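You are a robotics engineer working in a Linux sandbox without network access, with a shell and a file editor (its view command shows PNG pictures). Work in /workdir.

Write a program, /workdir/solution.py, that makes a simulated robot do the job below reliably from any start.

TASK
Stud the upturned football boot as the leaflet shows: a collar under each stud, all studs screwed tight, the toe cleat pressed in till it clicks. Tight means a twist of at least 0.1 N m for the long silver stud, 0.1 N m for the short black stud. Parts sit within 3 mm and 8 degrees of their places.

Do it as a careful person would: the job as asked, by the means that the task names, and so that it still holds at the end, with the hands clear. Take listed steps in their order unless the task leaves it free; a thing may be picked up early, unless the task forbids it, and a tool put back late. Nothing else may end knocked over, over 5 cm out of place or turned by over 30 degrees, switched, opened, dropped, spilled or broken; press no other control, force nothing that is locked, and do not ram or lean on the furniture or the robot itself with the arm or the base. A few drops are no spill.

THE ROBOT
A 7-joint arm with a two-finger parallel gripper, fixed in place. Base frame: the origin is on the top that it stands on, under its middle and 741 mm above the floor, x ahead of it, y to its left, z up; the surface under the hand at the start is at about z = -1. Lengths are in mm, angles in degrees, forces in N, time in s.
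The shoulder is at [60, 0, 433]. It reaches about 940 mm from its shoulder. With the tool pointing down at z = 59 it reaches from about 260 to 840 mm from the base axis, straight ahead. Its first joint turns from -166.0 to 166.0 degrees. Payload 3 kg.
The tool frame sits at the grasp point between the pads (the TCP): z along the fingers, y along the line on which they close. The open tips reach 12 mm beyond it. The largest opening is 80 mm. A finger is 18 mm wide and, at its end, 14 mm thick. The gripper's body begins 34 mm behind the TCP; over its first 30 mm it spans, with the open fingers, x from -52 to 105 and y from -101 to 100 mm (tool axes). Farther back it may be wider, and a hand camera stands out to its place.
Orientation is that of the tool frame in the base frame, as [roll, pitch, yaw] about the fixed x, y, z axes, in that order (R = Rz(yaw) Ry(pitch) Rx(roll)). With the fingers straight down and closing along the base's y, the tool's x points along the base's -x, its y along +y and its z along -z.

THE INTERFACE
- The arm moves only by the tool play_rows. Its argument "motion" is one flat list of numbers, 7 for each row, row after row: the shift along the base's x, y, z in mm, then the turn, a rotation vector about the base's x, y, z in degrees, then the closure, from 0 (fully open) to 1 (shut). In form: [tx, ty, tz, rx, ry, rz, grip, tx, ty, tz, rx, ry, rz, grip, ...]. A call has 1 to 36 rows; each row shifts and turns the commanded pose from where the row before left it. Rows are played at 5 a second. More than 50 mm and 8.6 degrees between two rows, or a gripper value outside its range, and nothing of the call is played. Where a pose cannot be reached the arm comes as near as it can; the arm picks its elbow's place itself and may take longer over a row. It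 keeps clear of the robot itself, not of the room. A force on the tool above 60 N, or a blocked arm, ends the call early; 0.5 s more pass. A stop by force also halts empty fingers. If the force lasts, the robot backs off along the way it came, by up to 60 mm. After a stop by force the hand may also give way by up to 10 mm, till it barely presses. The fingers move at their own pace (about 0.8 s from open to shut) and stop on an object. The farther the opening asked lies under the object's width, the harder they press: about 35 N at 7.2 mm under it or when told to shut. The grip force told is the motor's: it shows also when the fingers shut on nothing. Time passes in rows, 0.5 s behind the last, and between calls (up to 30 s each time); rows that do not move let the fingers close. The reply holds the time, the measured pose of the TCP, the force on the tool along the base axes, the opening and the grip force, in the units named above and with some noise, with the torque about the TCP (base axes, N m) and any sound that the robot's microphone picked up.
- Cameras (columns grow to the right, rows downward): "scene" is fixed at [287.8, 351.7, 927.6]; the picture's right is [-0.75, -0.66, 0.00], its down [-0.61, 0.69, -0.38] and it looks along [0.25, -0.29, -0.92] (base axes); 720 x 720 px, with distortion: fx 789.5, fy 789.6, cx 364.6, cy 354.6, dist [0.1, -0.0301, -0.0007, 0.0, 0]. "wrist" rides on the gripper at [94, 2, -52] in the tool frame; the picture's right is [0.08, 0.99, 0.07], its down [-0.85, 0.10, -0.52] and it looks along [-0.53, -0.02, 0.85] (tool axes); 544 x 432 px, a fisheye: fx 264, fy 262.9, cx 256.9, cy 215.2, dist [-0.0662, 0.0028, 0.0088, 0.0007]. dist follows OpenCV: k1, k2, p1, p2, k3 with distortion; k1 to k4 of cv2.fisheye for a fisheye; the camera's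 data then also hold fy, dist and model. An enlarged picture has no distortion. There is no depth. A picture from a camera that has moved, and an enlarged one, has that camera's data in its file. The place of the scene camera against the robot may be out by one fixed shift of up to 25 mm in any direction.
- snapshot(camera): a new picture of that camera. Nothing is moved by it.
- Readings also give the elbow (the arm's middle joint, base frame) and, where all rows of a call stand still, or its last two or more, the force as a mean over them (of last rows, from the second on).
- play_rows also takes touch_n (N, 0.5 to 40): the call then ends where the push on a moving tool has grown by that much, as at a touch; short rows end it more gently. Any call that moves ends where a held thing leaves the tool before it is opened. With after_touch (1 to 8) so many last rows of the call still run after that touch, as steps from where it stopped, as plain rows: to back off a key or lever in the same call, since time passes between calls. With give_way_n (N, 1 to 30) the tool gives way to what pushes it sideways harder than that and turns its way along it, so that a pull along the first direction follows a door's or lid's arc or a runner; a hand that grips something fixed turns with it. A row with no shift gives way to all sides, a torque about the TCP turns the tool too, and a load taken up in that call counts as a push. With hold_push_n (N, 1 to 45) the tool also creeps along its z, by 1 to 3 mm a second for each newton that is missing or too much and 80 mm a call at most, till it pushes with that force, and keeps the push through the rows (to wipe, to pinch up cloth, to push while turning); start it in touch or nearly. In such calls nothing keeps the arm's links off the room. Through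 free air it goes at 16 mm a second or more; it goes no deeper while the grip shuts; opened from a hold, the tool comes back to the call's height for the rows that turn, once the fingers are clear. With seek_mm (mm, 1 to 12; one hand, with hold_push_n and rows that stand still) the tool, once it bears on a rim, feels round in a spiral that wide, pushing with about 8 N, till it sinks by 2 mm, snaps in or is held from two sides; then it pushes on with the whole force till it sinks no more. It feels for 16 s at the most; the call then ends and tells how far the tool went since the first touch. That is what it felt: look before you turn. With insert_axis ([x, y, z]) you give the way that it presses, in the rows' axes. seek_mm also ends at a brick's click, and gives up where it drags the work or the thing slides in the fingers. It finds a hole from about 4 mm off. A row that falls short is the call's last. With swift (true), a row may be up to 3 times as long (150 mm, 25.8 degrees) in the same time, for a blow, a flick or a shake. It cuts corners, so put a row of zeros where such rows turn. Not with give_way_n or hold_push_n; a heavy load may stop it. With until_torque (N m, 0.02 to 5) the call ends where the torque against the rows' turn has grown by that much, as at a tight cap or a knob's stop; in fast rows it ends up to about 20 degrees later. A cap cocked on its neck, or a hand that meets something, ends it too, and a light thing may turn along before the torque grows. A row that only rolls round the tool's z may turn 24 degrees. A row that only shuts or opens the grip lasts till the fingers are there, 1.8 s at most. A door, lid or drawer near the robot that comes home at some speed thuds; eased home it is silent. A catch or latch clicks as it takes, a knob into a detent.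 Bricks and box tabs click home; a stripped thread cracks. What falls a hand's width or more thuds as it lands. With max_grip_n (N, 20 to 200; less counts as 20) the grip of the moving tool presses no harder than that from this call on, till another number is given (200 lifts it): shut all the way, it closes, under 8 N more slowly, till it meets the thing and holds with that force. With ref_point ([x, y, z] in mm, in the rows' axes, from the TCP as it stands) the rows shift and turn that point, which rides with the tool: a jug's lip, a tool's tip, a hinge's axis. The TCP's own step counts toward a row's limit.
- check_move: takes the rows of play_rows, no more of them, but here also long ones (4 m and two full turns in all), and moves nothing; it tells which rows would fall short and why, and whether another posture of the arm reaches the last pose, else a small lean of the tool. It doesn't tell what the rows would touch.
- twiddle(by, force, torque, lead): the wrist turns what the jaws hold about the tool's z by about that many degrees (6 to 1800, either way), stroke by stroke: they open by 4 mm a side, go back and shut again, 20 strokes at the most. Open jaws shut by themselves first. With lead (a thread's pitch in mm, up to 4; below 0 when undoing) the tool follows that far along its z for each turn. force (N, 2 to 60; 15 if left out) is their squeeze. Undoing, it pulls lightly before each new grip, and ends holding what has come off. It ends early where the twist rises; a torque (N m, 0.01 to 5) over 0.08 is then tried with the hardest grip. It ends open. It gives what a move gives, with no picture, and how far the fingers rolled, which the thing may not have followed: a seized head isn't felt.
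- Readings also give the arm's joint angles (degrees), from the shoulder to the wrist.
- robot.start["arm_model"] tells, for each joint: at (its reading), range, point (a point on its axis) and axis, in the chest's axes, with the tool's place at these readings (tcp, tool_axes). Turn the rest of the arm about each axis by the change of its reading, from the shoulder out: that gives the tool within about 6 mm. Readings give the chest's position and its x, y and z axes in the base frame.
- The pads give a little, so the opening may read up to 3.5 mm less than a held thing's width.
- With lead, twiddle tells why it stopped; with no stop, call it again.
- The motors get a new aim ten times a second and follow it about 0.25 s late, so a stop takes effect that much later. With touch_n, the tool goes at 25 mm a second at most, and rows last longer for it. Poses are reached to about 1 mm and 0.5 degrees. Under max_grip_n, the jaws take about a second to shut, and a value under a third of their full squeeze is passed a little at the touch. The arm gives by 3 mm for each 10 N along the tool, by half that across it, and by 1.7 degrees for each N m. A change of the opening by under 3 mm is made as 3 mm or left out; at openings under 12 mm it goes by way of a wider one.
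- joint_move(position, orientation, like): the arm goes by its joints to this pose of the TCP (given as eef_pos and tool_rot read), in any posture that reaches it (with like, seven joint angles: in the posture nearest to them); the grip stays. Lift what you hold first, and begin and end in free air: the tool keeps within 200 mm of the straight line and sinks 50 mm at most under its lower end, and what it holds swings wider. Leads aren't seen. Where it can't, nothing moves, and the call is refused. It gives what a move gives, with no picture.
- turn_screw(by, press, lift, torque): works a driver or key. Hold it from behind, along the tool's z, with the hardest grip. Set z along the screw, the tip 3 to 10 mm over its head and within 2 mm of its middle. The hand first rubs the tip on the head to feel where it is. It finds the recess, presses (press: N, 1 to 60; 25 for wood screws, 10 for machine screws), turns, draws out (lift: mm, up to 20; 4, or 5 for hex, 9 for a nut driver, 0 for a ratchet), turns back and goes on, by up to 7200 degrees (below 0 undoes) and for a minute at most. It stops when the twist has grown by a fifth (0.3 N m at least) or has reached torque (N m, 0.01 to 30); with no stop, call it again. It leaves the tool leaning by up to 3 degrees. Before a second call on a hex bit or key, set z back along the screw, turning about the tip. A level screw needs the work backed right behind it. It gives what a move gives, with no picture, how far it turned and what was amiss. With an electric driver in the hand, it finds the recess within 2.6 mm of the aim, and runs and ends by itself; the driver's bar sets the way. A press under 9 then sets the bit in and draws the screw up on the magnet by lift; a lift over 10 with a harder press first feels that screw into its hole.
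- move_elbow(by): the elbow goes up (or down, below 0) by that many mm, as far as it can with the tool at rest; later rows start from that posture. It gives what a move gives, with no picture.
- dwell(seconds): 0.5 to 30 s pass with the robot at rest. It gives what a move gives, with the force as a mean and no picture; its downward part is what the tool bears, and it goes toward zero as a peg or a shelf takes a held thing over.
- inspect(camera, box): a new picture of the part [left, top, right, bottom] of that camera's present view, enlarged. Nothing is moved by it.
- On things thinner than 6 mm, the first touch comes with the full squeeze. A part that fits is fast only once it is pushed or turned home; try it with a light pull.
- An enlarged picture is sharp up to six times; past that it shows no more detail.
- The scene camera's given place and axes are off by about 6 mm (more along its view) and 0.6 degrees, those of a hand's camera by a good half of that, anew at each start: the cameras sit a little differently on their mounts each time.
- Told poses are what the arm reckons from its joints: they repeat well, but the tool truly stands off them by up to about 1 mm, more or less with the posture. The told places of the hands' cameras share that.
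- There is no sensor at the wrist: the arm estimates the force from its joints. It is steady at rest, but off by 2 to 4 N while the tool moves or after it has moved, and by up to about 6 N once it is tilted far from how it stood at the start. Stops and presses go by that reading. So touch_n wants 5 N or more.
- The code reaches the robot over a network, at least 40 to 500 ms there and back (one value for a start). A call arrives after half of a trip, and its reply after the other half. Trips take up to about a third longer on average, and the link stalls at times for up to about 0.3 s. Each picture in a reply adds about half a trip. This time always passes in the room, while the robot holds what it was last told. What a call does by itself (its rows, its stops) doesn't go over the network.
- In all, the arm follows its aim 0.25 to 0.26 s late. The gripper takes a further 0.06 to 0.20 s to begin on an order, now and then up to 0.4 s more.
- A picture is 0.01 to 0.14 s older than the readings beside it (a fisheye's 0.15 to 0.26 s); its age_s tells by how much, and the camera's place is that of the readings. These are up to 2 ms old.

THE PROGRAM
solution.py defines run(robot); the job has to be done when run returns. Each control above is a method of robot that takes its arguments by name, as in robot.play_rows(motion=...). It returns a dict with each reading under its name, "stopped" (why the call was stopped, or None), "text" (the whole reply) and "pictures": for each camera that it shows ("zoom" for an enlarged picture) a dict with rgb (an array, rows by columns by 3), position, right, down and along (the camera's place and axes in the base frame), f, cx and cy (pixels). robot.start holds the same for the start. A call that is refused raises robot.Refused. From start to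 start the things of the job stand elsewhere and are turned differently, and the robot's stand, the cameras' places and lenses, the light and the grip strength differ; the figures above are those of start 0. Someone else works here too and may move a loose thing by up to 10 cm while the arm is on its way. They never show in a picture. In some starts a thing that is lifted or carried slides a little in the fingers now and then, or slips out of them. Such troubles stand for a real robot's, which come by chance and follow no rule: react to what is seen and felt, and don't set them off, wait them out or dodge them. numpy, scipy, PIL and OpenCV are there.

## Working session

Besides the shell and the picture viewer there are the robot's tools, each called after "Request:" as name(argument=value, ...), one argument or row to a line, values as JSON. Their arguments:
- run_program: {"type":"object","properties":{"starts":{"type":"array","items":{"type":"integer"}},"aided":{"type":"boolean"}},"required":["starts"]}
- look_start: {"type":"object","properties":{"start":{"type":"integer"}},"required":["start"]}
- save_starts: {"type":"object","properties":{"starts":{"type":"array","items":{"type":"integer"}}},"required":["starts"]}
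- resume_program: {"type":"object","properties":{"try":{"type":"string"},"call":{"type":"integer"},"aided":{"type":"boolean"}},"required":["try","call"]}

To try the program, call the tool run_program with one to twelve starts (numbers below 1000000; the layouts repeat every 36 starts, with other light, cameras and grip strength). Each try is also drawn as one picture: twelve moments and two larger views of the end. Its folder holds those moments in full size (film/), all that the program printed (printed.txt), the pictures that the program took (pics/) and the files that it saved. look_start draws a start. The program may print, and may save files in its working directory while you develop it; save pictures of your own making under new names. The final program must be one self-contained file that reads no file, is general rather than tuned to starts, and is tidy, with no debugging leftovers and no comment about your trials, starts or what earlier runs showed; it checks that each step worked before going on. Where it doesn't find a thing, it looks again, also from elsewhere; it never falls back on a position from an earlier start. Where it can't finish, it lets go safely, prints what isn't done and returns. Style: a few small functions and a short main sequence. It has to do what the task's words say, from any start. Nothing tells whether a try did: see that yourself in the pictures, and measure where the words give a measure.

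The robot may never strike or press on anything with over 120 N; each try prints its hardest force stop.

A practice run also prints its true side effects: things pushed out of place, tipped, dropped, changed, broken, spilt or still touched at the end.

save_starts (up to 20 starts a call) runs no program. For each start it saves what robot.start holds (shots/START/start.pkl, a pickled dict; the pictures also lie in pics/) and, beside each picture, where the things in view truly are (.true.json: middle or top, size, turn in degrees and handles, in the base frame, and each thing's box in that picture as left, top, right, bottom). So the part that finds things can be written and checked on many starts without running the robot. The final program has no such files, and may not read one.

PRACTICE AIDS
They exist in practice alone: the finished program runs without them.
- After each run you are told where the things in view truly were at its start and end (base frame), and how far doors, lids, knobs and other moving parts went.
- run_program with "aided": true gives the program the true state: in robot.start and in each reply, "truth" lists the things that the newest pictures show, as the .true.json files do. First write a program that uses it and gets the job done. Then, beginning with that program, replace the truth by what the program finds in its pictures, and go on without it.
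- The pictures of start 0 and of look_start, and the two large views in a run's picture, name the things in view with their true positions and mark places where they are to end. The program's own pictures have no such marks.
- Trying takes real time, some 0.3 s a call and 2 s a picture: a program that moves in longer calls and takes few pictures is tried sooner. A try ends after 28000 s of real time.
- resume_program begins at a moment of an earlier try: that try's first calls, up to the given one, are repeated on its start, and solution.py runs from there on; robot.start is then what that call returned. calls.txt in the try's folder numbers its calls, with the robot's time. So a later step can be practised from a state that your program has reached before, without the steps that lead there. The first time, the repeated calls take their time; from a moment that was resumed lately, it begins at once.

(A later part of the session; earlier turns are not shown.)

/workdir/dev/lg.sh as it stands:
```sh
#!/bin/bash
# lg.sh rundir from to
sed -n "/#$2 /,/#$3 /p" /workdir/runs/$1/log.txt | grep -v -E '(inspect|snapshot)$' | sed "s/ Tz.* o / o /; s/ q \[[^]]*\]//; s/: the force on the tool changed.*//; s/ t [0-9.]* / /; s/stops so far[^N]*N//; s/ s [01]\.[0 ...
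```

```bash
cd /workdir && ls tries | tail -14; ls tries/035_start90 | head -30; dev/lg.sh 035_start90 60 235 200 | head -150
```

```text
  #60 play3  [775.3,-257.3,330.1] [-180.0,0.0,160.4] F [-0.6,-0.8,-0.7] o 16.30
second <cleat [ 760.93 -171.44   17.3 ] yaw 169.5 tilt 55.9 sc 0.36> <cleat [ 760.13 -171.49   16.32] yaw 172.2 tilt 49.6 s 1.0286 sc 0.39>
second <blue collar [ 866.53 -335.93    6.51] yaw 121.1 tilt 129.7 sc 0.37> <blue collar [ 869.12 -334.56    6.45] yaw -64.2 tilt 126.3 s 1.0286 sc 0.34>
second <blue collar [ 874.8  -358.3     3.75] yaw 33.2 tilt 55.6 sc 0.36> <blue collar [ 872.6  -355.81    6.52] yaw 56.7 tilt 131.6 s 1.0286 sc 0.17>
second <cleat [ 765.56 -421.93   11.43] yaw -176.5 tilt 56.9 sc 0.45> <cleat [ 765.72 -421.74   11.45] yaw -176.5 tilt 56.8 s 1.0286 sc 0.48>
second <blue collar [ 869.39 -425.27    3.59] yaw 5.7 tilt 54.4 sc 0.40> <blue collar [ 872.22 -428.66   -0.8 ] yaw 4.0 tilt 25.9 s 1.0286 sc 0.23>
  #67 play12  [529.9,-181.9,329.9] [-179.8,-25.1,158.8] F [0.3,-0.9,0.5] o 16.30
  #68 play3  [530.1,-182.1,329.7] [-179.8,-25.1,158.8] F [0.6,-0.9,0.8] o 16.30
  #70 play9  [528.6,-337.5,329.8] [179.7,-25.1,144.5] F [0.6,-0.5,0.6] o 16.30
  #71 play3  [528.8,-337.3,329.8] [179.7,-25.1,144.5] F [0.5,-0.7,0.5] o 16.30
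  #73 play12  [274.5,-250.7,330.4] [179.8,-25.0,130.7] F [1.4,-1.3,0.2] o 16.30
  #74 play3  [274.7,-250.7,330.4] [179.8,-25.1,130.7] F [1.4,-1.4,0.1] o 16.30
  #76 play14  [163.0,-470.6,330.4] [-179.8,-25.0,102.4] F [-0.4,-0.1,-0.6] o 16.30
  #77 play3  [163.2,-470.4,330.5] [-179.8,-25.0,102.4] F [-0.5,0.1,-0.7] o 16.30
second <silver stud [ 251.99 -316.68   20.38] yaw -114.3 tilt 0.0 sc 0.55> <silver stud [ 252.15 -316.92   20.38] yaw -177.2 tilt 0.0 s 1.0286 sc 0.59>
second <orange collar [ 101.09 -382.72    6.48] yaw 147.9 tilt 128.5 sc 0.39> <orange collar [  99.56 -381.48    2.48] yaw 179.8 tilt 180.0 s 1.0286 sc 0.30>
second <cleat [ 221.9  -443.44   16.57] yaw -171.0 tilt 52.2 sc 0.38> <cleat [ 221.95 -443.59   17.03] yaw -170.1 tilt 55.3 s 1.0286 sc 0.34>
  #82 play24  [772.5,-315.1,329.7] [179.8,-0.1,156.1] F [0.0,-1.6,0.4] o 16.30
  #83 play3  [773.0,-314.7,329.6] [179.8,-0.1,156.1] F [0.2,-1.1,0.7] o 16.30
second <blue collar [1024.73 -326.92    6.49] yaw 122.3 tilt 128.0 sc 0.41> <blue collar [1029.48 -325.77    6.51] yaw 89.8 tilt 135.3 s 1.0286 sc 0.39>
second <blue collar [1009.53 -331.47    6.42] yaw -52.3 tilt 125.1 sc 0.47> <blue collar [1009.68 -331.79    6.39] yaw -53.6 tilt 123.8 s 1.0286 sc 0.42>
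second <blue collar [ 903.37 -344.99    6.36] yaw -120.7 tilt 122.8 sc 0.40> <blue collar [ 903.71 -344.85    6.26] yaw -120.5 tilt 120.4 s 1.0286 sc 0.44>
second <blue collar [1050.35 -366.11    6.5 ] yaw -94.4 tilt 133.5 sc 0.36> <blue collar [1050.74 -366.02    6.51] yaw -107.6 tilt 133.5 s 1.0286 sc 0.14>
second <blue collar [1013.7  -397.38    6.43] yaw -151.6 tilt 125.0 sc 0.37> <blue collar [1017.4  -386.27    3.91] yaw 25.1 tilt 57.3 s 1.0286 sc 0.26>
second <cleat [ 765.93 -423.23   11.21] yaw -176.5 tilt 50.9 sc 0.47> <cleat [ 765.71 -423.37   10.54] yaw -178.1 tilt 51.0 s 1.0286 sc 0.42>
second <blue collar [1144.31 -477.86    3.44] yaw 5.2 tilt 53.1 sc 0.49> <blue collar [1146.58 -476.62    3.76] yaw 13.0 tilt 55.8 s 1.0286 sc 0.45>
second <blue collar [1144.62 -477.98    3.37] yaw 4.7 tilt 52.5 sc 0.51> <blue collar [1146.2  -476.74    3.74] yaw 13.5 tilt 55.6 s 1.0286 sc 0.49>
second <blue collar [1034.06 -522.81    2.16] yaw 65.5 tilt 43.6 sc 0.37> <blue collar [1034.13 -522.87    2.13] yaw 66.6 tilt 43.5 s 1.0286 sc 0.38>
  #94 play9  [833.9,-93.5,329.9] [180.0,0.1,172.9] F [-1.0,-0.7,-0.3] o 16.30
  #95 play3  [833.9,-93.4,329.9] [180.0,0.1,172.9] F [-1.2,-0.6,-0.4] o 16.30
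  #97 play11  [673.7,39.0,329.6] [-179.8,-21.7,-176.2] F [1.7,-2.8,-1.7] o 16.30
  #98 play3  [673.9,38.9,329.5] [-179.8,-21.7,-176.3] F [1.6,-2.8,-1.6] o 16.30
  #100 play12  [387.7,33.7,330.2] [179.8,-25.1,-174.1] F [1.0,-1.4,0.9] o 16.30
  #101 play3  [388.9,32.7,330.1] [179.8,-25.1,-174.1] F [1.0,-1.4,1.0] o 16.30
second <cleat [223.59 130.56   3.84] yaw 5.2 tilt 51.0 sc 0.37> <cleat [226.51 138.91   0.11] yaw 3.5 tilt 59.4 s 1.0286 sc 0.32>
second <cleat [443.36 114.58   4.96] yaw 167.6 tilt 55.6 sc 0.36> <cleat [443.47 114.77   5.06] yaw 167.4 tilt 56.4 s 1.0286 sc 0.38>
  #105 play36  [11.7,-326.5,330.0] [179.8,-25.0,81.5] F [1.3,0.0,0.2] o 16.30
  #106 play4  [-17.6,-332.3,330.5] [179.8,-25.0,76.9] F [1.3,0.3,0.6] o 16.30
  #107 play1  [-17.5,-332.3,330.5] [179.8,-25.0,76.9] F [1.4,0.1,0.3] o 16.30
  #108 join0 {position: [-17.45296131714251, -332.34558820889725, 330.17100000000005], orientation: [179.94000000029638, -25.000002507231024, 76.8947164336741], like: [-103.11859663358929, -12.2285393
  #109 play3  [-17.4,-332.2,329.9] [179.7,-24.9,77.0] F [0.9,0.9,0.1] o 16.30
second <orange collar [  28.01 -350.22    2.48] yaw -178.8 tilt 180.0 sc 0.42> <orange collar [  28.74 -350.41    2.48] yaw -178.0 tilt 180.0 s 1.0286 sc 0.39>
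second <orange collar [  88.92 -396.23    2.48] yaw -177.4 tilt 180.0 sc 0.38> <orange collar [  83.89 -391.39    0.05] yaw -22.3 tilt 30.5 s 1.0286 sc 0.35>
survey cleat 0.48 t57 [ 765. -418.   14.]; blue collar 0.49 t56 [1147. -480.    6.]; blue collar 0.51 t122 [ 901. -344.    4.]; silver stud 0.69 t0 [ 252. -316.   24.]; silver stud 0.75 t0 [ 299. -315
  #113 check_move every row is in reach
  #114 check_move every row is in reach
  #115 check_move every row is in reach
  #116 check_move every row is in reach
  #117 check_move every row is in reach
  #118 check_move every row is in reach
  #119 check_move every row is in reach
  #120 check_move every row is in reach
plan <blue collar [ 761.66 -349.04    6.5 ] yaw -179.0 tilt 0.0 sc 0.97> heading -30.00 pitch -10.00 slant -10.00 room 15.37
  #121 play32  [762.4,-350.3,329.7] [-179.9,9.7,151.7] F [-1.1,-1.6,-0.4] o 31.40
  #122 play12  [762.1,-350.4,50.9] [-179.9,9.9,151.7] F [-0.9,-0.6,0.3] o 31.40
seen <blue collar [ 761.62 -349.29    6.5 ] yaw -179.6 tilt 0.0 sc 0.93> [-263.52   48.95 -108.  ]
  #124 check_move every row is in reach
  #125 check_move every row is in reach
  #126 play1  [761.7,-350.0,43.3] [-179.9,10.0,151.6] F [0.1,0.4,0.3] o 31.40
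  #127 play6 {touch_n: 6} [761.7,-349.6,24.8] [-179.9,9.9,151.6] F [-0.6,-0.2,0.4] o 31.40
  #128 play5 {touch_n: 6} [761.5,-349.7,20.5] [-179.9,9.9,151.7] F [-0.6,-0.1,-0.4] o 31.40
  #129 play2 {max_grip_n: 20} [761.6,-349.8,20.7] [-179.9,9.9,151.6] F [-0.6,-0.1,-0.1] o 21.80
  #130 play5  [761.8,-349.3,50.5] [-179.9,9.9,151.6] F [-1.2,-1.8,0.3] o 21.80
  #131 check_move every row is in reach
placing -30.00 -9.90 0.00
  #132 play15  [521.6,-299.8,195.3] [180.0,0.3,151.8] F [0.1,-0.5,0.5] o 21.80
  #133 play5  [522.0,-299.7,159.7] [-179.9,0.3,151.8] F [-0.9,0.4,0.5] o 21.80
  #134 play6 {touch_n: 6} [522.1,-300.6,141.9] [-179.9,0.3,151.8] F [-1.4,0.8,-0.7] o 21.80
  #135 play13 {touch_n: 6} [522.0,-300.2,136.1] [179.9,-0.2,151.8] F [-0.6,-0.1,0.3] o 21.80 stopped in row 10
  #136 play2  [522.0,-300.3,136.1] [179.9,-0.2,151.8] F [-0.9,-0.2,-0.1] o 21.80
gauge <blue collar [ 519.53 -299.11  121.98] yaw -179.5 tilt 1.4 sc 0.78> in hand [ 2.69 -0.14 14.13] was [ 2.66  0.49 13.95] slant -0.95 -9.90
  #138 play10  [584.7,-326.4,169.6] [179.9,-0.2,151.8] F [-1.2,0.0,-0.2] o 21.80
sight <insert [ 582.69 -324.86  121.7 ] yaw -87.7 tilt 0.0 sc 0.76> [-0.38 -0.13  0.  ] slid 0.13 0.86
  #140 play1  [585.1,-325.7,167.8] [179.8,0.9,151.8] F [-1.6,-0.9,0.0] o 21.80
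  #141 play3  [585.2,-326.0,145.3] [179.8,0.9,151.9] F [-0.5,-1.7,-0.8] o 21.80
  #142 play1  [584.9,-325.9,144.3] [179.8,0.9,151.8] F [-0.9,-2.3,-0.3] o 21.80
  #143 play11 {touch_n: 6} [585.2,-326.2,135.8] [179.9,1.0,151.8] F [-0.6,-1.5,3.5] o 21.80
offer blue collar 0 before [ 0.03 -0.04  8.43] after [-0.4   0.11 -0.07] sunk 6.04
  #144 play2 {max_grip_n: 20} [585.1,-326.1,134.3] [179.8,1.0,151.8] F [0.6,-1.5,-0.1] o 31.70
  #145 play5  [584.3,-325.7,164.0] [179.9,0.9,151.8] F [-0.3,-1.3,0.1] o 31.70
===== check_flat blue collar [-90, 20, 0] 0
misplacement <blue collar [ 583.17 -325.19  121.7 ] yaw -87.9 tilt 0.0 sc 0.90> 0.42
===== fit_part blue collar [-90, -20, 0] 0
leeway 0
make_room [  0.38 -27.87   0.  ] False False graspable
  #147 play10  [492.5,-374.6,195.4] [-179.8,-0.1,98.5] F [-0.7,-0.9,1.0] o 28.80
  #148 play5  [492.5,-374.0,167.0] [-179.9,0.2,98.8] F [-0.7,-0.7,-0.3] o 28.80
  #149 play12 {touch_n: 6} [492.3,-374.0,125.7] [-179.9,0.1,98.8] F [-0.3,-0.5,0.3] o 28.80
  #150 play5 {touch_n: 6} [492.3,-374.3,122.1] [-179.9,0.1,98.8] F [-1.2,-1.5,1.5] o 28.80
  #151 play15 {touch_n: 35} [490.6,-334.9,124.4] [180.0,0.4,98.4] F [0.0,-11.3,2.4] o 28.80
  #152 play1  [490.8,-338.1,122.7] [-179.9,0.1,98.8] F [-0.4,-0.5,0.6] o 28.80
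  #153 play14  [488.8,-278.6,251.5] [-179.8,-0.1,147.3] F [-0.7,-1.9,0.9] o 28.80
  #154 play3  [488.9,-278.6,251.4] [-179.8,-0.1,147.2] F [-0.8,-1.9,0.8] o 28.80
relocate <boot [ 485.43 -280.07  121.7 ] yaw -178.2 tilt 0.0 sc 0.90> [3.17 0.67 0.  ]
  #157 play13  [486.7,-468.2,329.3] [179.8,-17.8,132.1] F [-0.8,-0.5,0.0] o 28.80
  #158 play3  [486.6,-468.1,329.5] [179.8,-17.7,132.1] F [-0.7,-0.3,-0.1] o 28.80
board <board [ 488.89 -306.87  121.7 ] yaw -177.9 tilt 0.0 sc 0.67> [-0.11 -0.85  0.  ]
plan <blue collar [ 532.37 -400.34    6.5 ] yaw -178.7 tilt 0.0 sc 0.97> heading 75.00 pitch 0.00 slant 0.00 room 10.73
  #160 play20  [531.5,-399.6,330.3] [-179.9,-0.1,-103.1] F [-0.4,0.5,0.3] o 31.70
  #161 play1  [531.6,-399.5,330.3] [-179.9,-0.1,-103.3] F [-0.3,0.5,0.3] o 31.70
  #162 join0 {position: [532.1085531375032, -400.1152053830664, 329.98499999999996], orientation: [-179.9699798377847, -0.029979818774941193, -103.17705031177923], like: [-40.281502518380194, 18.15120
  #163 play12  [532.3,-400.1,48.9] [-179.9,-0.1,-103.1] F [-0.3,-0.2,-0.2] o 31.70
seen <blue collar [ 532.1  -399.24    6.5 ] yaw -174.0 tilt 0.0 sc 0.87> [ -41.27  117.28 -108.  ]
  #165 play1  [532.0,-399.5,41.7] [-179.9,-0.1,-103.1] F [0.0,-0.7,0.5] o 31.70
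  #166 play6 {touch_n: 6} [532.1,-399.7,23.0] [-179.9,-0.1,-103.1] F [0.3,0.4,1.1] o 31.70
  #167 play4 {touch_n: 6} [532.0,-399.7,19.4] [-179.9,-0.1,-103.1] F [0.2,-0.1,0.6] o 31.70
  #168 play2 {max_grip_n: 20} [532.0,-399.7,19.4] [179.6,0.2,-103.1] F [0.6,-0.1,0.8] o 22.10
  #169 play5  [532.5,-399.2,49.3] [179.8,0.2,-103.2] F [0.3,-0.6,-0.9] o 22.10
placing 75.00 -0.20 0.00
  #170 play12  [522.2,-318.4,194.5] [180.0,-0.1,-103.8] F [-1.1,0.0,-0.5] o 0.00 heard: thud stopped in row 11: the held thing left the tool
TROUBLE the hand is stopped on its way
===== fit_part blue collar [-90, -20, 0] 1
  #171 play21  [485.3,-279.8,251.5] [-179.9,-0.1,146.7] F [-1.1,-0.6,0.4] o 0.00
  #172 play3  [485.3,-279.8,251.6] [180.0,-0.1,146.8] F [-1.0,-0.6,0.5] o 0.00
relocate <boot [ 485.22 -280.18  121.7 ] yaw -178.2 tilt 0.0 sc 0.89> [0.67 0.16 0.  ]
  #175 play13  [486.0,-468.8,329.7] [179.8,-18.0,132.5] F [0.2,1.1,-1.0] o 0.00
  #176 play3  [485.7,-468.9,330.1] [179.8,-18.0,132.5] F [0.4,1.0,-0.9] o 0.00
second <black stud [ 300.89 -361.14   20.38] yaw -142.1 tilt 0.0 sc 0.56> <black stud [ 300.95 -361.08   20.38] yaw -143.6 tilt 0.0 s 1.0286 sc 0.88>
second <black stud [ 300.92 -361.19   20.38] yaw -141.6 tilt 0.0 sc 0.56> <black stud [ 300.96 -361.08   20.38] yaw -143.5 tilt 0.0 s 1.0286 sc 0.88>
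  #180 play10  [300.7,-357.1,330.0] [179.9,-24.9,124.1] F [1.2,0.6,-0.1] o 0.00
  #181 play3  [300.9,-357.3,329.9] [179.9,-24.9,124.1] F [1.3,0.6,-0.2] o 0.00
second <silver stud [ 251.78 -316.04   20.38] yaw -169.8 tilt 0.0 sc 0.63> <silver stud [ 251.71 -316.09   20.38] yaw -108.8 tilt 0.0 s 1.0286 sc 0.76>
second <cleat [ 220.82 -443.94   11.1 ] yaw -179.4 tilt 49.4 sc 0.38> <cleat [ 214.18 -435.66   16.36] yaw 102.4 tilt 49.8 s 1.0286 sc 0.43>
  #185 play17  [727.4,-402.1,329.6] [-179.9,0.0,148.7] F [0.5,-0.5,-0.7] o 0.00
  #186 play3  [727.4,-401.9,329.8] [-179.9,0.0,148.8] F [0.6,-0.3,-0.6] o 0.00
second <blue collar [ 866.62 -339.27    3.35] yaw 118.9 tilt 52.4 sc 0.37> <blue collar [ 866.33 -338.98    3.63] yaw 147.0 tilt 54.7 s 1.0286 sc 0.27>
second <blue collar [ 903.45 -346.49    6.28] yaw -126.2 tilt 121.1 sc 0.42> <blue collar [ 903.99 -346.33    6.32] yaw -125.1 tilt 122.5 s 1.0286 sc 0.50>
second <blue collar [ 823.39 -364.69    6.36] yaw -85.7 tilt 122.9 sc 0.38> <blue collar [ 824.04 -364.12    6.34] yaw -83.8 tilt 122.4 s 1.0286 sc 0.36>
second <cleat [ 764.08 -416.09   11.96] yaw 3.9 tilt 54.1 sc 0.38> <cleat [ 768.57 -420.9    17.99] yaw -157.8 tilt 60.7 s 1.0286 sc 0.32>
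second <blue collar [ 906.31 -471.61    6.51] yaw 121.2 tilt 129.1 sc 0.38> <blue collar [ 906.56 -472.55    6.39] yaw 154.1 tilt 123.8 s 1.0286 sc 0.38>
  #193 play7  [775.1,-256.4,330.6] [-179.9,0.1,160.1] F [0.1,-0.6,-1.1] o 0.00
  #194 play3  [775.1,-256.5,330.5] [180.0,0.1,160.1] F [0.0,-0.8,-1.1] o 0.00
second <blue collar [ 957.18 -326.95    6.31] yaw 172.2 tilt 122.3 sc 0.40> <blue collar [ 957.93 -327.55    2.48] yaw 179.7 tilt 180.0 s 1.0286 sc 0.39>
second <blue collar [ 866.8  -338.88   -0.28] yaw -177.2 tilt 28.6 sc 0.36> <blue collar [ 868.92 -334.44    6.47] yaw -60.9 tilt 127.2 s 1.0286 sc 0.31>
second <cleat [ 765.46 -421.68   11.45] yaw -176.4 tilt 57.0 sc 0.48> <cleat [ 765.42 -421.63   11.5 ] yaw -176.3 tilt 57.2 s 1.0286 sc 0.47>
survey cleat 0.47 t57 [ 765. -418.   14.]; blue collar 0.50 t123 [ 901. -344.    4.]; silver stud 0.72 t0 [ 299. -315.   24.]; silver stud 0.76 t0 [ 252. -316.   24.]; black stud 0.85 t0 [ 297. -267. 
leeway 0
  #199 check_move every row is in reach
make_room [ -2.6  -14.75  -0.  ] False False graspable
  #200 play13  [488.0,-346.8,330.7] [-179.9,0.0,98.8] F [-0.3,-1.2,-0.7] o 30.10
  #201 play9  [488.3,-346.9,166.7] [-179.9,0.0,98.8] F [0.2,-0.7,0.3] o 30.10
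  #202 play12 {touch_n: 6} [488.0,-346.8,125.6] [-179.9,0.0,98.8] F [-0.3,0.0,1.8] o 30.10
  #203 play4 {touch_n: 6} [488.0,-346.5,121.7] [-179.9,0.0,98.8] F [-0.1,-0.1,2.0] o 30.10
  #204 play10 {touch_n: 35} [487.1,-321.7,123.4] [179.9,0.4,98.6] F [0.2,-12.7,1.5] o 30.10
  #205 play1  [486.8,-324.4,121.4] [-179.9,0.0,98.8] F [-0.6,0.1,1.0] o 30.10
  #206 play14  [485.8,-264.7,251.5] [180.0,-0.3,148.2] F [-0.3,-0.4,0.2] o 30.10
  #207 play3  [485.8,-264.7,251.5] [180.0,-0.3,148.1] F [-0.4,-0.5,0.1] o 30.10
relocate <boot [ 484.23 -266.39  121.7 ] yaw -178.2 tilt 0.0 sc 0.89> [1.04 0.96 0.  ]
  #210 play14  [487.1,-469.1,329.6] [179.9,-17.8,132.5] F [0.5,-0.4,-0.7] o 30.10
  #211 play3  [487.2,-468.8,329.8] [180.0,-17.8,132.5] F [0.4,-0.4,-0.6] o 30.10ls: cannot access 'tries': No such file or directory
ls: cannot access 'tries/035_start90': No such file or directory
```

```bash
cd /workdir && cat dev/lg.sh; ls; dev/lg.sh 035_start90 195 250 700 | grep -v '^second' | head -90
```

```text
#!/bin/bash
# lg.sh rundir from to
sed -n "/#$2 /,/#$3 /p" /workdir/runs/$1/log.txt | grep -v -E '(inspect|snapshot)$' | sed "s/ Tz.* o / o /; s/ q \[[^]]*\]//; s/: the force on the tool changed.*//; s/ t [0-9.]* / /; s/stops so far[^N]*N//; s/ s [01]\.[0-9]*//; s/'//g" | cut -c1-${4:-190}
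__pycache__
dev
mk.sh
pics
runs
shots
solution.py
src
start0
view
survey cleat 0.47 t57 [ 765. -418.   14.]; blue collar 0.50 t123 [ 901. -344.    4.]; silver stud 0.72 t0 [ 299. -315.   24.]; silver stud 0.76 t0 [ 252. -316.   24.]; black stud 0.85 t0 [ 297. -267.   24.]; black stud 0.90 t0 [ 250. -269.   24.]; black stud 0.91 t0 [ 301. -362.   24.]; black stud 0.91 t0 [ 253. -363.   24.]; blue collar 0.93 t180 [ 379. -476.   -2.]; orange collar 0.95 t0 [ 645. -428.   11.]; orange collar 0.96 t0 [ 810. -278.   -2.]; orange collar 0.97 t0 [ 740. -417.   11.]; cleat 0.98 t0 [ 702. -212.   24.]; orange collar 0.98 t0 [ 650. -379.   11.];
leeway 0
  #199 check_move every row is in reach
make_room [ -2.6  -14.75  -0.  ] False False graspable
  #200 play13  [488.0,-346.8,330.7] [-179.9,0.0,98.8] F [-0.3,-1.2,-0.7] o 30.10
  #201 play9  [488.3,-346.9,166.7] [-179.9,0.0,98.8] F [0.2,-0.7,0.3] o 30.10
  #202 play12 {touch_n: 6} [488.0,-346.8,125.6] [-179.9,0.0,98.8] F [-0.3,0.0,1.8] o 30.10
  #203 play4 {touch_n: 6} [488.0,-346.5,121.7] [-179.9,0.0,98.8] F [-0.1,-0.1,2.0] o 30.10
  #204 play10 {touch_n: 35} [487.1,-321.7,123.4] [179.9,0.4,98.6] F [0.2,-12.7,1.5] o 30.10
  #205 play1  [486.8,-324.4,121.4] [-179.9,0.0,98.8] F [-0.6,0.1,1.0] o 30.10
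  #206 play14  [485.8,-264.7,251.5] [180.0,-0.3,148.2] F [-0.3,-0.4,0.2] o 30.10
  #207 play3  [485.8,-264.7,251.5] [180.0,-0.3,148.1] F [-0.4,-0.5,0.1] o 30.10
relocate <boot [ 484.23 -266.39  121.7 ] yaw -178.2 tilt 0.0 sc 0.89> [1.04 0.96 0.  ]
  #210 play14  [487.1,-469.1,329.6] [179.9,-17.8,132.5] F [0.5,-0.4,-0.7] o 30.10
  #211 play3  [487.2,-468.8,329.8] [180.0,-17.8,132.5] F [0.4,-0.4,-0.6] o 30.10
board <board [ 488.8  -307.02  121.7 ] yaw -178.0 tilt 0.0 sc 0.56> [-0.02 -0.71  0.  ]
  #213 check_move every row is in reach
  #214 check_move every row is in reach
plan <blue collar [ 378.77 -475.77    2.48] yaw -178.5 tilt 180.0 sc 0.93> heading -90.00 pitch -20.00 slant 160.00 room 7.20
  #215 play12  [378.6,-473.3,330.5] [179.8,20.2,91.5] F [-1.1,-1.0,0.6] o 30.10
  #216 play13  [378.3,-473.6,38.7] [179.9,20.1,91.6] F [-0.4,-1.8,1.3] o 30.10
seen <blue collar [ 378.8  -475.87    2.48] yaw -178.1 tilt 180.0 sc 0.68> [ 109.06  200.33 -119.9 ]
  #218 check_move every row is in reach
  #219 play1  [379.1,-474.3,31.6] [179.9,20.1,91.6] F [-0.1,-1.4,-0.1] o 30.10
  #220 play6 {touch_n: 6} [379.9,-476.0,21.8] [179.9,20.1,91.6] F [-0.9,-1.0,1.7] o 30.10 the forearm leant on something, up to 66 N hardest press of base, trunk or arm so far: 65 N stops so far: 1 stopped in row 6: the arm was blocked (forearm on something outside)
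  #221 play13 {touch_n: 6} [381.1,-476.4,34.8] [179.6,20.4,91.6] F [-1.2,-1.5,-0.4] o 30.10 the forearm leant on something, up to 68 N hardest press of base, trunk or arm so far: 67 N stops so far: 2 stopped in row 6: the arm was blocked (forearm on something outside)
TROUBLE the fingers do not get down round the blue collar
===== fit_part blue collar [-90, -20, 0] 2
  #222 play21  [484.3,-266.0,251.7] [179.8,-0.1,148.0] F [-0.3,-0.6,-0.3] o 30.10 hardest press of base, trunk or arm so far: 67 N stops so far: 2
  #223 play3  [484.4,-265.7,251.5] [179.8,-0.1,148.0] F [-0.4,-0.8,-0.2] o 30.10 hardest press of base, trunk or arm so far: 67 N stops so far: 2
relocate <boot [ 483.92 -266.65  121.7 ] yaw -178.2 tilt 0.0 sc 0.89> [0.59 0.2  0.  ]
  #226 check_move every row is in reach
  #227 check_move every row is in reach
plan <blue collar [ 378.8  -475.87    2.48] yaw -178.1 tilt 180.0 sc 0.68> heading -90.00 pitch -20.00 slant 160.00 room 6.94
  #228 play13  [378.8,-474.4,251.6] [-179.8,19.9,92.0] F [0.0,-1.5,0.3] o 30.10 hardest press of base, trunk or arm so far: 67 N stops so far: 2
  #229 play10  [378.7,-474.1,39.2] [179.9,20.1,91.8] F [0.5,-0.8,-0.2] o 30.10 hardest press of base, trunk or arm so far: 67 N stops so far: 2
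seen <blue collar [ 378.84 -475.75    2.48] yaw -176.8 tilt 180.0 sc 0.68> [ 108.86  199.92 -119.9 ]
  #231 check_move every row is in reach
  #232 play1  [378.5,-473.8,30.9] [-180.0,20.0,91.8] F [-0.7,-2.0,0.3] o 30.10 hardest press of base, trunk or arm so far: 67 N stops so far: 2
  #233 play6 {touch_n: 6} [373.8,-475.3,31.6] [179.9,20.1,91.8] F [-0.9,-2.8,0.1] o 30.10 the forearm leant on something, up to 65 N hardest press of base, trunk or arm so far: 67 N stops so far: 3 stopped in row 6: the arm was blocked (forearm on something outside)
  #234 play23 {touch_n: 6} [377.8,-476.0,33.9] [179.7,20.2,91.8] F [-2.2,-0.7,-0.7] o 30.10 the forearm leant on something, up to 66 N hardest press of base, trunk or arm so far: 67 N stops so far: 4 stopped in row 16: the arm was blocked (forearm on something outside)
TROUBLE the fingers do not get down round the blue collar
===== fit_part blue collar [-90, -20, 0] 3
  #235 play21  [484.6,-266.7,251.5] [-180.0,0.2,147.9] F [0.4,-1.2,0.7] o 30.10 hardest press of base, trunk or arm so far: 67 N stops so far: 4
  #236 play3  [484.4,-266.8,251.5] [180.0,0.2,147.8] F [0.4,-1.3,0.8] o 30.10 hardest press of base, trunk or arm so far: 67 N stops so far: 4
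relocate <boot [ 484.35 -266.77  121.7 ] yaw -178.0 tilt 0.0 sc 0.88> [0.05 0.02 0.  ]
  #239 check_move every row is in reach
  #240 check_move every row is in reach
plan <blue collar [ 378.84 -475.75    2.48] yaw -176.8 tilt 180.0 sc 0.68> heading -90.00 pitch -20.00 slant 160.00 room 6.93
  #241 play13  [379.0,-475.1,252.2] [179.9,19.9,91.7] F [-1.7,-0.8,0.6] o 30.10 hardest press of base, trunk or arm so far: 67 N stops so far: 4
  #242 play10  [378.4,-474.5,39.1] [179.9,19.9,91.9] F [-0.1,-1.3,0.7] o 30.10 hardest press of base, trunk or arm so far: 67 N stops so far: 4
seen <blue collar [ 378.61 -476.31    2.48] yaw -176.1 tilt 180.0 sc 0.67> [ 110.12  200.12 -119.9 ]
  #244 check_move every row is in reach
  #245 play1  [378.6,-474.5,31.6] [180.0,19.9,91.9] F [-0.6,-0.6,0.0] o 30.10 hardest press of base, trunk or arm so far: 67 N stops so far: 4
  #246 play6 {touch_n: 6} [379.3,-475.7,23.7] [179.9,19.9,91.9] F [-1.0,-0.6,-0.5] o 30.10 the forearm leant on something, up to 62 N hardest press of base, trunk or arm so far: 67 N stops so far: 5 stopped in row 5: the arm was blocked (forearm on something outside)
  #247 play15 {touch_n: 6} [373.6,-476.6,34.3] [179.9,19.9,91.8] F [-0.3,-1.9,-0.2] o 30.10 the forearm leant on something, up to 76 N hardest press of base, trunk or arm so far: 67 N stops so far: 6 stopped in row 4: the arm was blocked (forearm on something outside)
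TROUBLE the fingers do not get down round the blue collar
===== fit_part blue collar [-90, -20, 0] 4
  #248 play21  [485.2,-266.3,251.9] [179.8,0.0,148.1] F [0.4,-1.7,-0.5] o 30.10 hardest press of base, trunk or arm so far: 67 N stops so far: 6
  #249 play3  [485.0,-266.4,251.9] [179.8,0.0,148.1] F [0.4,-1.7,-0.5] o 30.10 hardest press of base, trunk or arm so far: 67 N stops so far: 6
```

```bash
cd /workdir && grep -l "leant on" runs/*/log.txt; grep -h "leant on" runs/035_start90/log.txt | head -3 | cut -c1-400; dev/lg.sh 035_start86 225 275 400 | grep -v '^second' | grep -v check_move | head -70
```

```text
runs/015_start29/log.txt
runs/019_start7/log.txt
runs/031_start32/log.txt
runs/035_start115/log.txt
runs/035_start90/log.txt
  #220 play6 {'touch_n': 6} t 620.10 [379.9,-476.0,21.8] [179.9,20.1,91.6] F [-0.9,-1.0,1.7] Tz 0.15 o 30.10 q [-36,54,-16,121,4,-8,40] the forearm leant on something, up to 66 N hardest press of base, trunk or arm so far: 65 N stops so far: 1 stopped in row 6: the arm was blocked (forearm on something outside)
  #221 play13 {'touch_n': 6} t 622.60 [381.1,-476.4,34.8] [179.6,20.4,91.6] F [-1.2,-1.5,-0.4] Tz 0.02 o 30.10 q [-35,52,-17,122,4,-8,40] the forearm leant on something, up to 68 N hardest press of base, trunk or arm so far: 67 N stops so far: 2 stopped in row 6: the arm was blocked (forearm on something outside)
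  #233 play6 {'touch_n': 6} t 645.20 [373.8,-475.3,31.6] [179.9,20.1,91.8] F [-0.9,-2.8,0.1] Tz -0.09 o 30.10 q [-36,52,-16,123,6,-8,38] the forearm leant on something, up to 65 N hardest press of base, trunk or arm so far: 67 N stops so far: 3 stopped in row 6: the arm was blocked (forearm on something outside)
plan <orange collar [175.18 279.41  -5.32] yaw 0.8 tilt 0.0 sc 0.98> heading 37.50 pitch -10.00 slant -10.00 room 12.99
  #229 play36  [181.4,279.5,195.0] [177.8,11.3,31.2] F [0.1,0.5,0.8] o 29.70
  #230 play1  [174.6,276.6,194.7] [178.9,11.9,38.8] F [1.2,0.1,0.3] o 29.70
  #231 play9  [174.3,278.2,39.2] [179.8,9.9,38.9] F [-0.1,-0.2,1.5] o 29.70
seen <orange collar [196.94 294.64   2.95] yaw -30.6 tilt 51.4 sc 0.15> [-290.49  -28.01 -112.67]
TROUBLE the orange collar is not where it was
===== fit_part orange collar [26, 29.30, 0] 1
  #233 play34  [467.5,322.9,241.1] [-179.9,-0.2,-141.1] F [-0.6,1.0,2.2] o 29.70
  #234 play3  [466.5,323.4,241.3] [-179.9,-0.2,-141.6] F [0.5,-0.2,0.8] o 29.70
relocate <boot [465.4 323.2 110.8] yaw 1.1 tilt 0.0 sc 0.76> [-1.53 -1.19 -0.  ]
plan <orange collar [227.24 339.31   5.92] yaw 2.9 tilt 0.0 sc 0.98> heading -142.50 pitch 0.00 slant 0.00 room 23.35
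  #237 play12  [228.1,338.0,241.0] [179.9,0.2,-141.4] F [1.9,1.9,1.6] o 29.70
  #238 play10  [227.3,339.2,49.0] [179.8,0.1,-141.4] F [0.3,-1.2,0.1] o 29.70
seen <orange collar [227.06 339.15   5.92] yaw -0.9 tilt 0.0 sc 0.88> [-254.18   21.54 -108.  ]
  #240 play1  [227.0,338.2,40.2] [179.8,0.0,-141.4] F [0.1,0.8,1.1] o 29.70
  #241 play6 {touch_n: 6} [227.8,338.3,23.2] [-179.7,0.2,-141.4] F [0.0,-0.4,-0.2] o 29.70
  #242 play5 {touch_n: 6} [227.5,339.1,18.9] [-179.7,0.2,-141.4] F [2.1,-0.4,1.3] o 29.70
  #243 play2 {max_grip_n: 20} [227.3,339.3,19.0] [179.9,0.0,-141.4] F [2.0,1.8,1.7] o 19.30
  #244 play5  [226.9,339.3,48.3] [179.9,0.0,-141.4] F [0.8,2.1,0.4] o 19.30
placing -150.00 -0.00 0.26
  #245 play16  [438.5,315.4,195.0] [-179.8,-0.2,-148.7] F [0.9,-0.5,1.4] o 19.30
  #246 play6  [437.3,315.9,145.9] [-179.8,-0.1,-148.7] F [2.2,2.2,1.1] o 19.30
  #247 play6 {touch_n: 6} [437.6,316.2,127.8] [-179.8,-0.1,-148.7] F [-0.2,-1.4,2.4] o 19.30
  #248 play12 {touch_n: 6} [438.3,316.1,123.9] [-179.8,-0.1,-148.7] F [0.9,-0.2,1.1] o 19.30 stopped in row 8
  #249 play2  [438.3,316.2,123.9] [-179.8,-0.1,-148.7] F [1.0,-0.2,0.6] o 19.30
gauge <orange collar [437.94 316.08 111.06] yaw -8.5 tilt 1.4 sc 0.74> in hand [ 0.35  0.13 12.84] was [ 0.28  0.01 13.08] slant -1.28 -0.00
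  #251 play10  [489.3,351.8,158.1] [179.7,-0.1,-149.2] F [0.7,0.9,0.8] o 19.30
sight <insert [490.29 352.07 110.8 ] yaw 91.1 tilt 0.0 sc 0.78> [1.06 0.57 0.  ] slid 0.67 0.65
  #253 play1  [490.3,352.0,155.4] [179.7,1.4,-148.7] F [1.6,0.9,0.7] o 19.30
  #254 play3  [490.6,351.6,133.0] [-179.9,1.4,-149.1] F [1.4,1.3,1.6] o 19.30
  #255 play1  [490.5,351.9,131.7] [-180.0,1.4,-149.0] F [-0.3,0.9,0.9] o 19.30
  #256 play10 {touch_n: 6} [490.5,352.5,124.3] [180.0,1.4,-149.1] F [-0.8,-0.6,5.9] o 19.30
offer orange collar 0 before [-0.05  0.12  8.05] after [-0.36 -0.39  0.65] sunk 4.78
  #257 play2 {max_grip_n: 20} [490.5,352.5,124.3] [-180.0,1.4,-149.0] F [0.4,0.1,1.0] o 29.20
  #258 play5  [490.4,352.0,151.3] [-180.0,1.4,-149.0] F [1.6,2.1,1.0] o 29.20
===== check_flat orange collar [26, 29.30, 0] 0
misplacement <orange collar [491.38 352.57 110.8 ] yaw 91.3 tilt 0.0 sc 0.92> 0.83
===== fit_part orange collar [76, 26.70, 0] 0
plan <orange collar [229.73 428.06   5.92] yaw 2.3 tilt 0.0 sc 0.97> heading -150.00 pitch 0.00 slant 0.00 room 28.40
  #260 play15  [229.3,428.1,195.0] [-179.8,-0.2,-149.0] F [1.4,0.0,1.3] o 29.20
  #261 play9  [229.5,427.7,48.7] [-179.9,-0.2,-149.0] F [0.9,-0.3,-0.3] o 29.20
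seen <orange collar [229.54 427.46   5.92] yaw 1.7 tilt 0.0 sc 0.84> [-250.85  115.17 -108.  ]
  #263 play1  [229.3,427.2,40.7] [179.9,0.0,-149.0] F [0.1,1.4,1.2] o 29.20
  #264 play6 {touch_n: 6} [230.1,427.6,22.7] [179.9,0.1,-149.0] F [0.5,-0.1,1.4] o 29.20
  #265 play4 {touch_n: 6} [229.6,427.3,18.4] [179.9,0.0,-148.5] F [1.3,0.9,1.4] o 29.20
  #266 play2 {max_grip_n: 20} [229.6,427.4,18.5] [179.9,0.0,-148.5] F [1.3,0.9,1.4] o 18.90
  #267 play5  [230.0,427.4,49.2] [179.9,0.0,-148.5] F [1.2,0.7,0.8] o 18.90
placing -150.00 -0.00 0.00
  #268 play18  [229.4,426.9,195.1] [-180.0,-0.1,-148.5] F [0.6,1.0,0.8] o 9.90 heard: thud stopped in row 7: the held thing left the tool
TROUBLE the hand is stopped on its way
===== fit_part orange collar [76, 26.70, 0] 1
  #269 play17  [467.5,323.0,240.6] [179.8,0.1,-141.3] F [-0.4,0.9,1.4] o 0.00
  #270 play3  [466.2,323.8,240.6] [179.8,0.1,-141.3] F [-0.8,1.2,0.2] o 0.00
relocate <boot [465.58 323.06 110.8 ] yaw 1.1 tilt 0.0 sc 0.74> [-0.98 -1.16  0.  ]
  #273 play12  [512.9,466.8,330.0] [-179.7,-14.5,-134.6] F [0.5,0.6,-0.3] o 0.00
  #274 play3  [512.7,466.8,330.5] [-179.7,-14.4,-134.1] F [0.2,0.7,-0.1] o 0.00
```

```bash
cd /workdir && dev/lg.sh 035_start115 540 652 300 | grep -v '^second' | grep -v check_move | grep -v -E '^  #[0-9]+ play[0-9]+ +(\{[^}]*\})? *\[[^]]*\] \[[^]]*\] F \[[^]]*\] o [0-9.]*$' | head -70; ls runs/035_start115 | head -40
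```

```text
  #540 play5  [219.6,132.0,174.3] [179.9,-30.2,-137.1] F [-1.5,0.3,-1.4] o 21.70 hardest press of base, trunk or arm so far: 51 N
placing -60.00 30.20 0.27
  #542 play14  [196.8,283.9,194.8] [-179.8,-29.9,-144.9] F [-0.4,-1.0,-1.3] o 21.70 hardest press of base, trunk or arm so far: 51 N
  #543 play5  [197.2,283.8,166.9] [-179.8,-30.1,-144.9] F [0.4,0.1,-1.8] o 21.70 hardest press of base, trunk or arm so far: 51 N
  #544 play6 {touch_n: 6} [197.0,283.7,149.0] [-179.9,-30.2,-144.9] F [-0.1,1.0,-0.6] o 21.70 hardest press of base, trunk or arm so far: 51 N
  #545 play13 {touch_n: 6} [196.8,283.5,144.9] [-179.9,-30.2,-144.9] F [-0.3,1.0,-0.5] o 21.70 hardest press of base, trunk or arm so far: 51 N stopped in row 8
  #546 play2  [196.8,283.5,144.9] [-179.9,-30.2,-144.9] F [-0.4,1.0,-0.5] o 21.70 hardest press of base, trunk or arm so far: 51 N
gauge <orange collar [197.12 283.65 128.92] yaw -91.9 tilt 0.1 sc 0.79> in hand [-8.34 -0.04 13.64] was [-7.9   0.37 13.92] slant 30.16 30.20
  #548 play12  [200.2,178.9,178.8] [-179.9,-30.2,-144.9] F [-1.1,-0.6,-0.7] o 21.70 hardest press of base, trunk or arm so far: 51 N
sight <insert [184.69 168.02 128.9 ] yaw 5.2 tilt 0.0 sc 0.85> [0.16 0.17 0.  ] slid 0.21 0.82
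  #550 play1  [184.1,168.2,177.1] [-179.9,-30.2,-144.9] F [-0.5,0.1,-0.8] o 21.70 hardest press of base, trunk or arm so far: 51 N
  #551 play3  [184.1,167.7,155.3] [-179.9,-30.2,-144.9] F [-0.2,0.0,-1.2] o 21.70 hardest press of base, trunk or arm so far: 51 N
  #552 play1  [184.2,167.7,153.7] [-179.9,-30.2,-144.9] F [-0.2,0.5,-0.5] o 21.70 hardest press of base, trunk or arm so far: 51 N
  #553 play11 {touch_n: 6} [184.4,168.0,145.1] [-179.9,-30.2,-144.9] F [-0.2,0.5,-1.8] o 21.70 hardest press of base, trunk or arm so far: 51 N stopped in row 10
offer orange collar 0 before [0.24 0.04 8.82] after [-0.1  -0.09  0.22] sunk 6.04
  #554 play2 {max_grip_n: 20} [184.4,167.9,145.0] [-179.9,-30.2,-144.9] F [-0.1,0.6,-1.7] o 32.50 hardest press of base, trunk or arm so far: 51 N
  #555 play5  [184.3,168.1,174.6] [-179.9,-30.2,-144.9] F [-1.0,-0.4,-2.4] o 32.50 hardest press of base, trunk or arm so far: 51 N
===== check_flat orange collar [76, -29.30, 0] 0
misplacement <orange collar [184.17 167.85 128.9 ] yaw 7.2 tilt 0.0 sc 0.91> 0.52
===== fit_part black stud [26, 29.30, 0] 0
plan <black stud [337.59  61.63  32.73] yaw 86.9 tilt 95.6 sc 0.64> heading -94.92 pitch 10.00 slant -85.61 room 16.61
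  #559 play18  [342.6,61.3,195.6] [-179.4,-13.9,-179.6] F [-1.7,0.1,-1.6] o 25.50 hardest press of base, trunk or arm so far: 51 N
  #560 play8  [342.9,61.5,67.2] [-179.9,-10.0,-179.4] F [-1.3,0.4,-1.9] o 25.50 hardest press of base, trunk or arm so far: 51 N
seen <black stud [337.83  60.47  31.98] yaw 92.2 tilt 90.6 sc 0.74> [188.46 106.99 -89.91]
  #563 play1  [342.4,61.2,58.8] [-179.9,-10.0,-177.3] F [0.5,0.9,-2.4] o 25.50 hardest press of base, trunk or arm so far: 51 N
  #564 play6 {touch_n: 6} [342.9,61.0,41.0] [-179.9,-10.0,-177.4] F [-0.9,1.0,-2.0] o 25.50 hardest press of base, trunk or arm so far: 51 N
  #565 play5 {touch_n: 6} [342.8,61.4,37.1] [-179.9,-10.0,-177.4] F [-0.4,-0.1,-1.2] o 25.50 hardest press of base, trunk or arm so far: 51 N
  #566 play2 {max_grip_n: 20} [342.8,61.4,37.2] [-179.9,-10.0,-177.4] F [-0.4,-0.2,-1.3] o 17.10 hardest press of base, trunk or arm so far: 51 N
  #567 play5  [342.5,61.2,67.2] [-179.9,-10.0,-177.4] F [-1.0,2.0,-2.2] o 17.10 hardest press of base, trunk or arm so far: 51 N
set_down heading 60.00 pitch 10.00 slant -80.55
  #569 play29  [188.7,285.4,194.9] [171.8,-10.0,-24.1] F [-0.1,-0.4,-1.7] o 17.10 hardest press of base, trunk or arm so far: 51 N
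  #570 play5  [188.8,285.6,168.7] [179.7,-9.8,-24.6] F [-1.5,0.7,-2.6] o 17.10 hardest press of base, trunk or arm so far: 51 N
  #571 play7 {touch_n: 6} [188.9,284.7,147.1] [179.7,-9.8,-24.6] F [-1.2,-0.4,-0.8] o 17.10 hardest press of base, trunk or arm so far: 51 N
  #572 play14 {touch_n: 6} [189.1,285.4,142.7] [179.7,-9.8,-24.7] F [-0.9,-0.9,-1.5] o 17.10 hardest press of base, trunk or arm so far: 51 N stopped in row 7
  #573 play2 {max_grip_n: 20} [189.0,285.3,142.6] [-179.8,-9.9,-24.7] F [-0.5,-0.2,-1.3] o 26.20 hardest press of base, trunk or arm so far: 51 N
  #574 play5  [188.7,285.0,173.1] [-179.8,-9.9,-24.7] F [-1.0,-0.3,-1.5] o 26.20 hardest press of base, trunk or arm so far: 51 N
  #575 play17  [190.0,286.3,195.2] [179.6,-8.3,-114.7] F [-0.6,-0.1,-0.2] o 26.20 hardest press of base, trunk or arm so far: 51 N
  #576 play3  [190.2,285.9,195.7] [-180.0,-0.1,-114.7] F [-1.3,0.5,-0.7] o 26.20 hardest press of base, trunk or arm so far: 51 N
seen <black stud [193.12 282.1  138.17] yaw -115.4 tilt 90.3 sc 0.69> [-30.65 -15.3    8.57]
plan <black stud [193.12 282.1  138.17] yaw -115.4 tilt 90.3 sc 0.69> heading 67.56 pitch 65.00 slant -25.33 room 5.77
  #580 play21  [182.6,286.0,195.2] [179.4,-64.9,-17.0] F [0.1,-0.1,-2.1] o 26.20 hardest press of base, trunk or arm so far: 51 N
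  #581 play5  [182.1,286.4,172.3] [-179.4,-65.2,-17.7] F [-0.6,0.0,-0.1] o 26.20 hardest press of base, trunk or arm so far: 51 N
seen <black stud [193.3  283.46 138.12] yaw -115.2 tilt 89.8 sc 0.76> [-31.9  -15.03   8.56]
  #584 play1  [182.7,287.6,165.4] [179.5,-65.0,-16.8] F [-1.7,0.4,-1.8] o 26.20 hardest press of base, trunk or arm so far: 51 N
  #585 play6 {touch_n: 6} [182.4,287.9,147.2] [179.4,-65.0,-16.8] F [-0.8,0.3,-1.5] o 26.20 hardest press of base, trunk or arm so far: 51 N
  #586 play5 {touch_n: 6} [182.1,287.6,143.3] [179.4,-65.0,-16.8] F [-0.2,-0.4,-1.7] o 26.20 hardest press of base, trunk or arm so far: 51 N
  #587 play2 {max_grip_n: 20} [182.0,287.7,143.4] [179.8,-65.1,-17.1] F [-0.2,-0.3,-1.4] o 16.80 hardest press of base, trunk or arm so far: 51 N
  #588 play5  [182.1,287.5,173.6] [179.8,-65.1,-17.1] F [-1.0,-2.0,-1.7] o 16.80 hardest press of base, trunk or arm so far: 51 N
placing 105.00 -24.69 0.42
  #590 play18  [197.7,284.9,195.0] [174.4,5.5,19.8] F [-0.8,-0.3,-3.4] o 16.80 hardest press of base, trunk or arm so far: 51 N
  #591 play5  [197.2,285.0,171.4] [-179.9,0.1,20.2] F [-0.7,-0.8,-0.9] o 16.80 hardest press of base, trunk or arm so far: 51 N
  #592 play6 {touch_n: 6} [196.8,284.4,153.8] [-179.9,0.1,20.2] F [0.5,0.1,-2.1] o 16.80 hardest press of base, trunk or arm so far: 51 N
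  #593 play12 {touch_n: 6} [196.7,284.7,151.9] [-179.9,0.1,20.2] F [1.2,-0.1,-2.2] o 16.80 hardest press of base, trunk or arm so far: 51 N stopped in row 4
  #594 play2  [196.7,284.7,151.9] [-179.9,0.1,20.2] F [1.2,-0.1,-2.2] o 16.80 hardest press of base, trunk or arm so far: 51 N
gauge <black stud [197.28 284.38 136.75] yaw -39.1 tilt 29.3 sc 0.36> in hand [ 0.46  0.52 15.15] was [ 0.28  0.68 13.15] slant -29.08 -24.69
  #596 play10  [242.0,228.0,177.8] [179.7,0.1,20.2] F [-1.9,-0.3,-0.4] o 16.80 hardest press of base, trunk or arm so far: 51 N
sight <blue collar [241.84 228.56 128.9 ] yaw 6.3 tilt 0.0 sc 0.90> [-1.14 -0.76  0.  ] slid 0.40 0.49
  #598 play4  [248.2,231.9,174.8] [-179.8,29.2,20.1] F [-0.6,0.9,-1.8] o 16.80 hardest press of base, trunk or arm so far: 51 N
  #599 play2  [248.4,231.3,163.2] [-179.9,29.1,20.1] F [-0.5,1.1,-1.6] o 16.80 hardest press of base, trunk or arm so far: 51 N
  #600 play1  [248.5,231.4,161.0] [-179.9,29.1,20.0] F [-1.0,1.3,-1.1] o 16.80 hardest press of base, trunk or arm so far: 51 N
  #601 play21 {touch_n: 6} [248.9,231.1,155.3] [180.0,29.1,20.1] F [-0.5,-0.3,-0.8] o 16.80 hardest press of base, trunk or arm so far: 51 N stopped in row 9
offer black stud 0 before [ 0.26 -0.1  18.64] after [ 0.53 -0.56 12.94] sunk 3.34
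  #602 play13 {ref_point: [-6.362643883945793, -2.887085896285953, -13.45849975550533]} [248.4,225.9,154.9] [-180.0,29.2,-24.4] F [-1.9,0.2,8.9] o 16.80 hardest press of base, trunk or arm so far: 51 N
  #603 play5  [248.3,225.9,155.0] [179.9,29.0,-24.5] F [1.1,0.5,-4.7] o 16.80 hardest press of base, trunk or arm so far: 51 N
catch 1.60 0.10
  #604 play2 {max_grip_n: 20} [248.3,225.9,154.9] [179.9,29.0,-24.5] F [-0.1,0.6,-0.4] o 26.90 hardest press of base, trunk or arm so far: 51 N
  #605 play5  [248.4,225.8,186.0] [-180.0,29.0,-24.4] F [-0.8,0.1,-0.3] o 26.90 hardest press of base, trunk or arm so far: 51 N
===== screw_in black stud [26, 29.30, 0] 0
  #606 play13  [242.3,229.1,186.9] [170.2,-9.9,-83.1] F [-0.1,0.0,-2.3] o 26.90 hardest press of base, trunk or arm so far: 51 N
  #607 play2  [241.6,228.6,250.3] [170.3,-9.8,-83.1] F [0.2,1.7,-2.0] o 26.90 hardest press of base, trunk or arm so far: 51 N
bench77.pkl
calls.txt
f0080_seen.pkl
f0080_seen.png
f0091_held.pkl
f0091_held.png
f0093_site.pkl
f0093_site.png
f0100_done.pkl
f0100_done.png
f0123_seen.pkl
f0123_seen.png
f0136_held.pkl
f0136_held.png
f0138_site.pkl
f0138_site.png
f0148_done.pkl
f0148_done.png
f0154_seen.pkl
f0154_seen.png
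f0169_seen.pkl
f0169_seen.png
f0174_seen.pkl
f0174_seen.png
f0187_held.pkl
f0187_held.png
f0189_site.pkl
f0189_site.png
f0214_done.pkl
f0214_done.png
f0221_seen.pkl
f0221_seen.png
f0238_seen.pkl
f0238_seen.png
f0251_seen.pkl
f0251_seen.png
f0270_seen.pkl
f0270_seen.png
f0277_seen.pkl
f0277_seen.png
```

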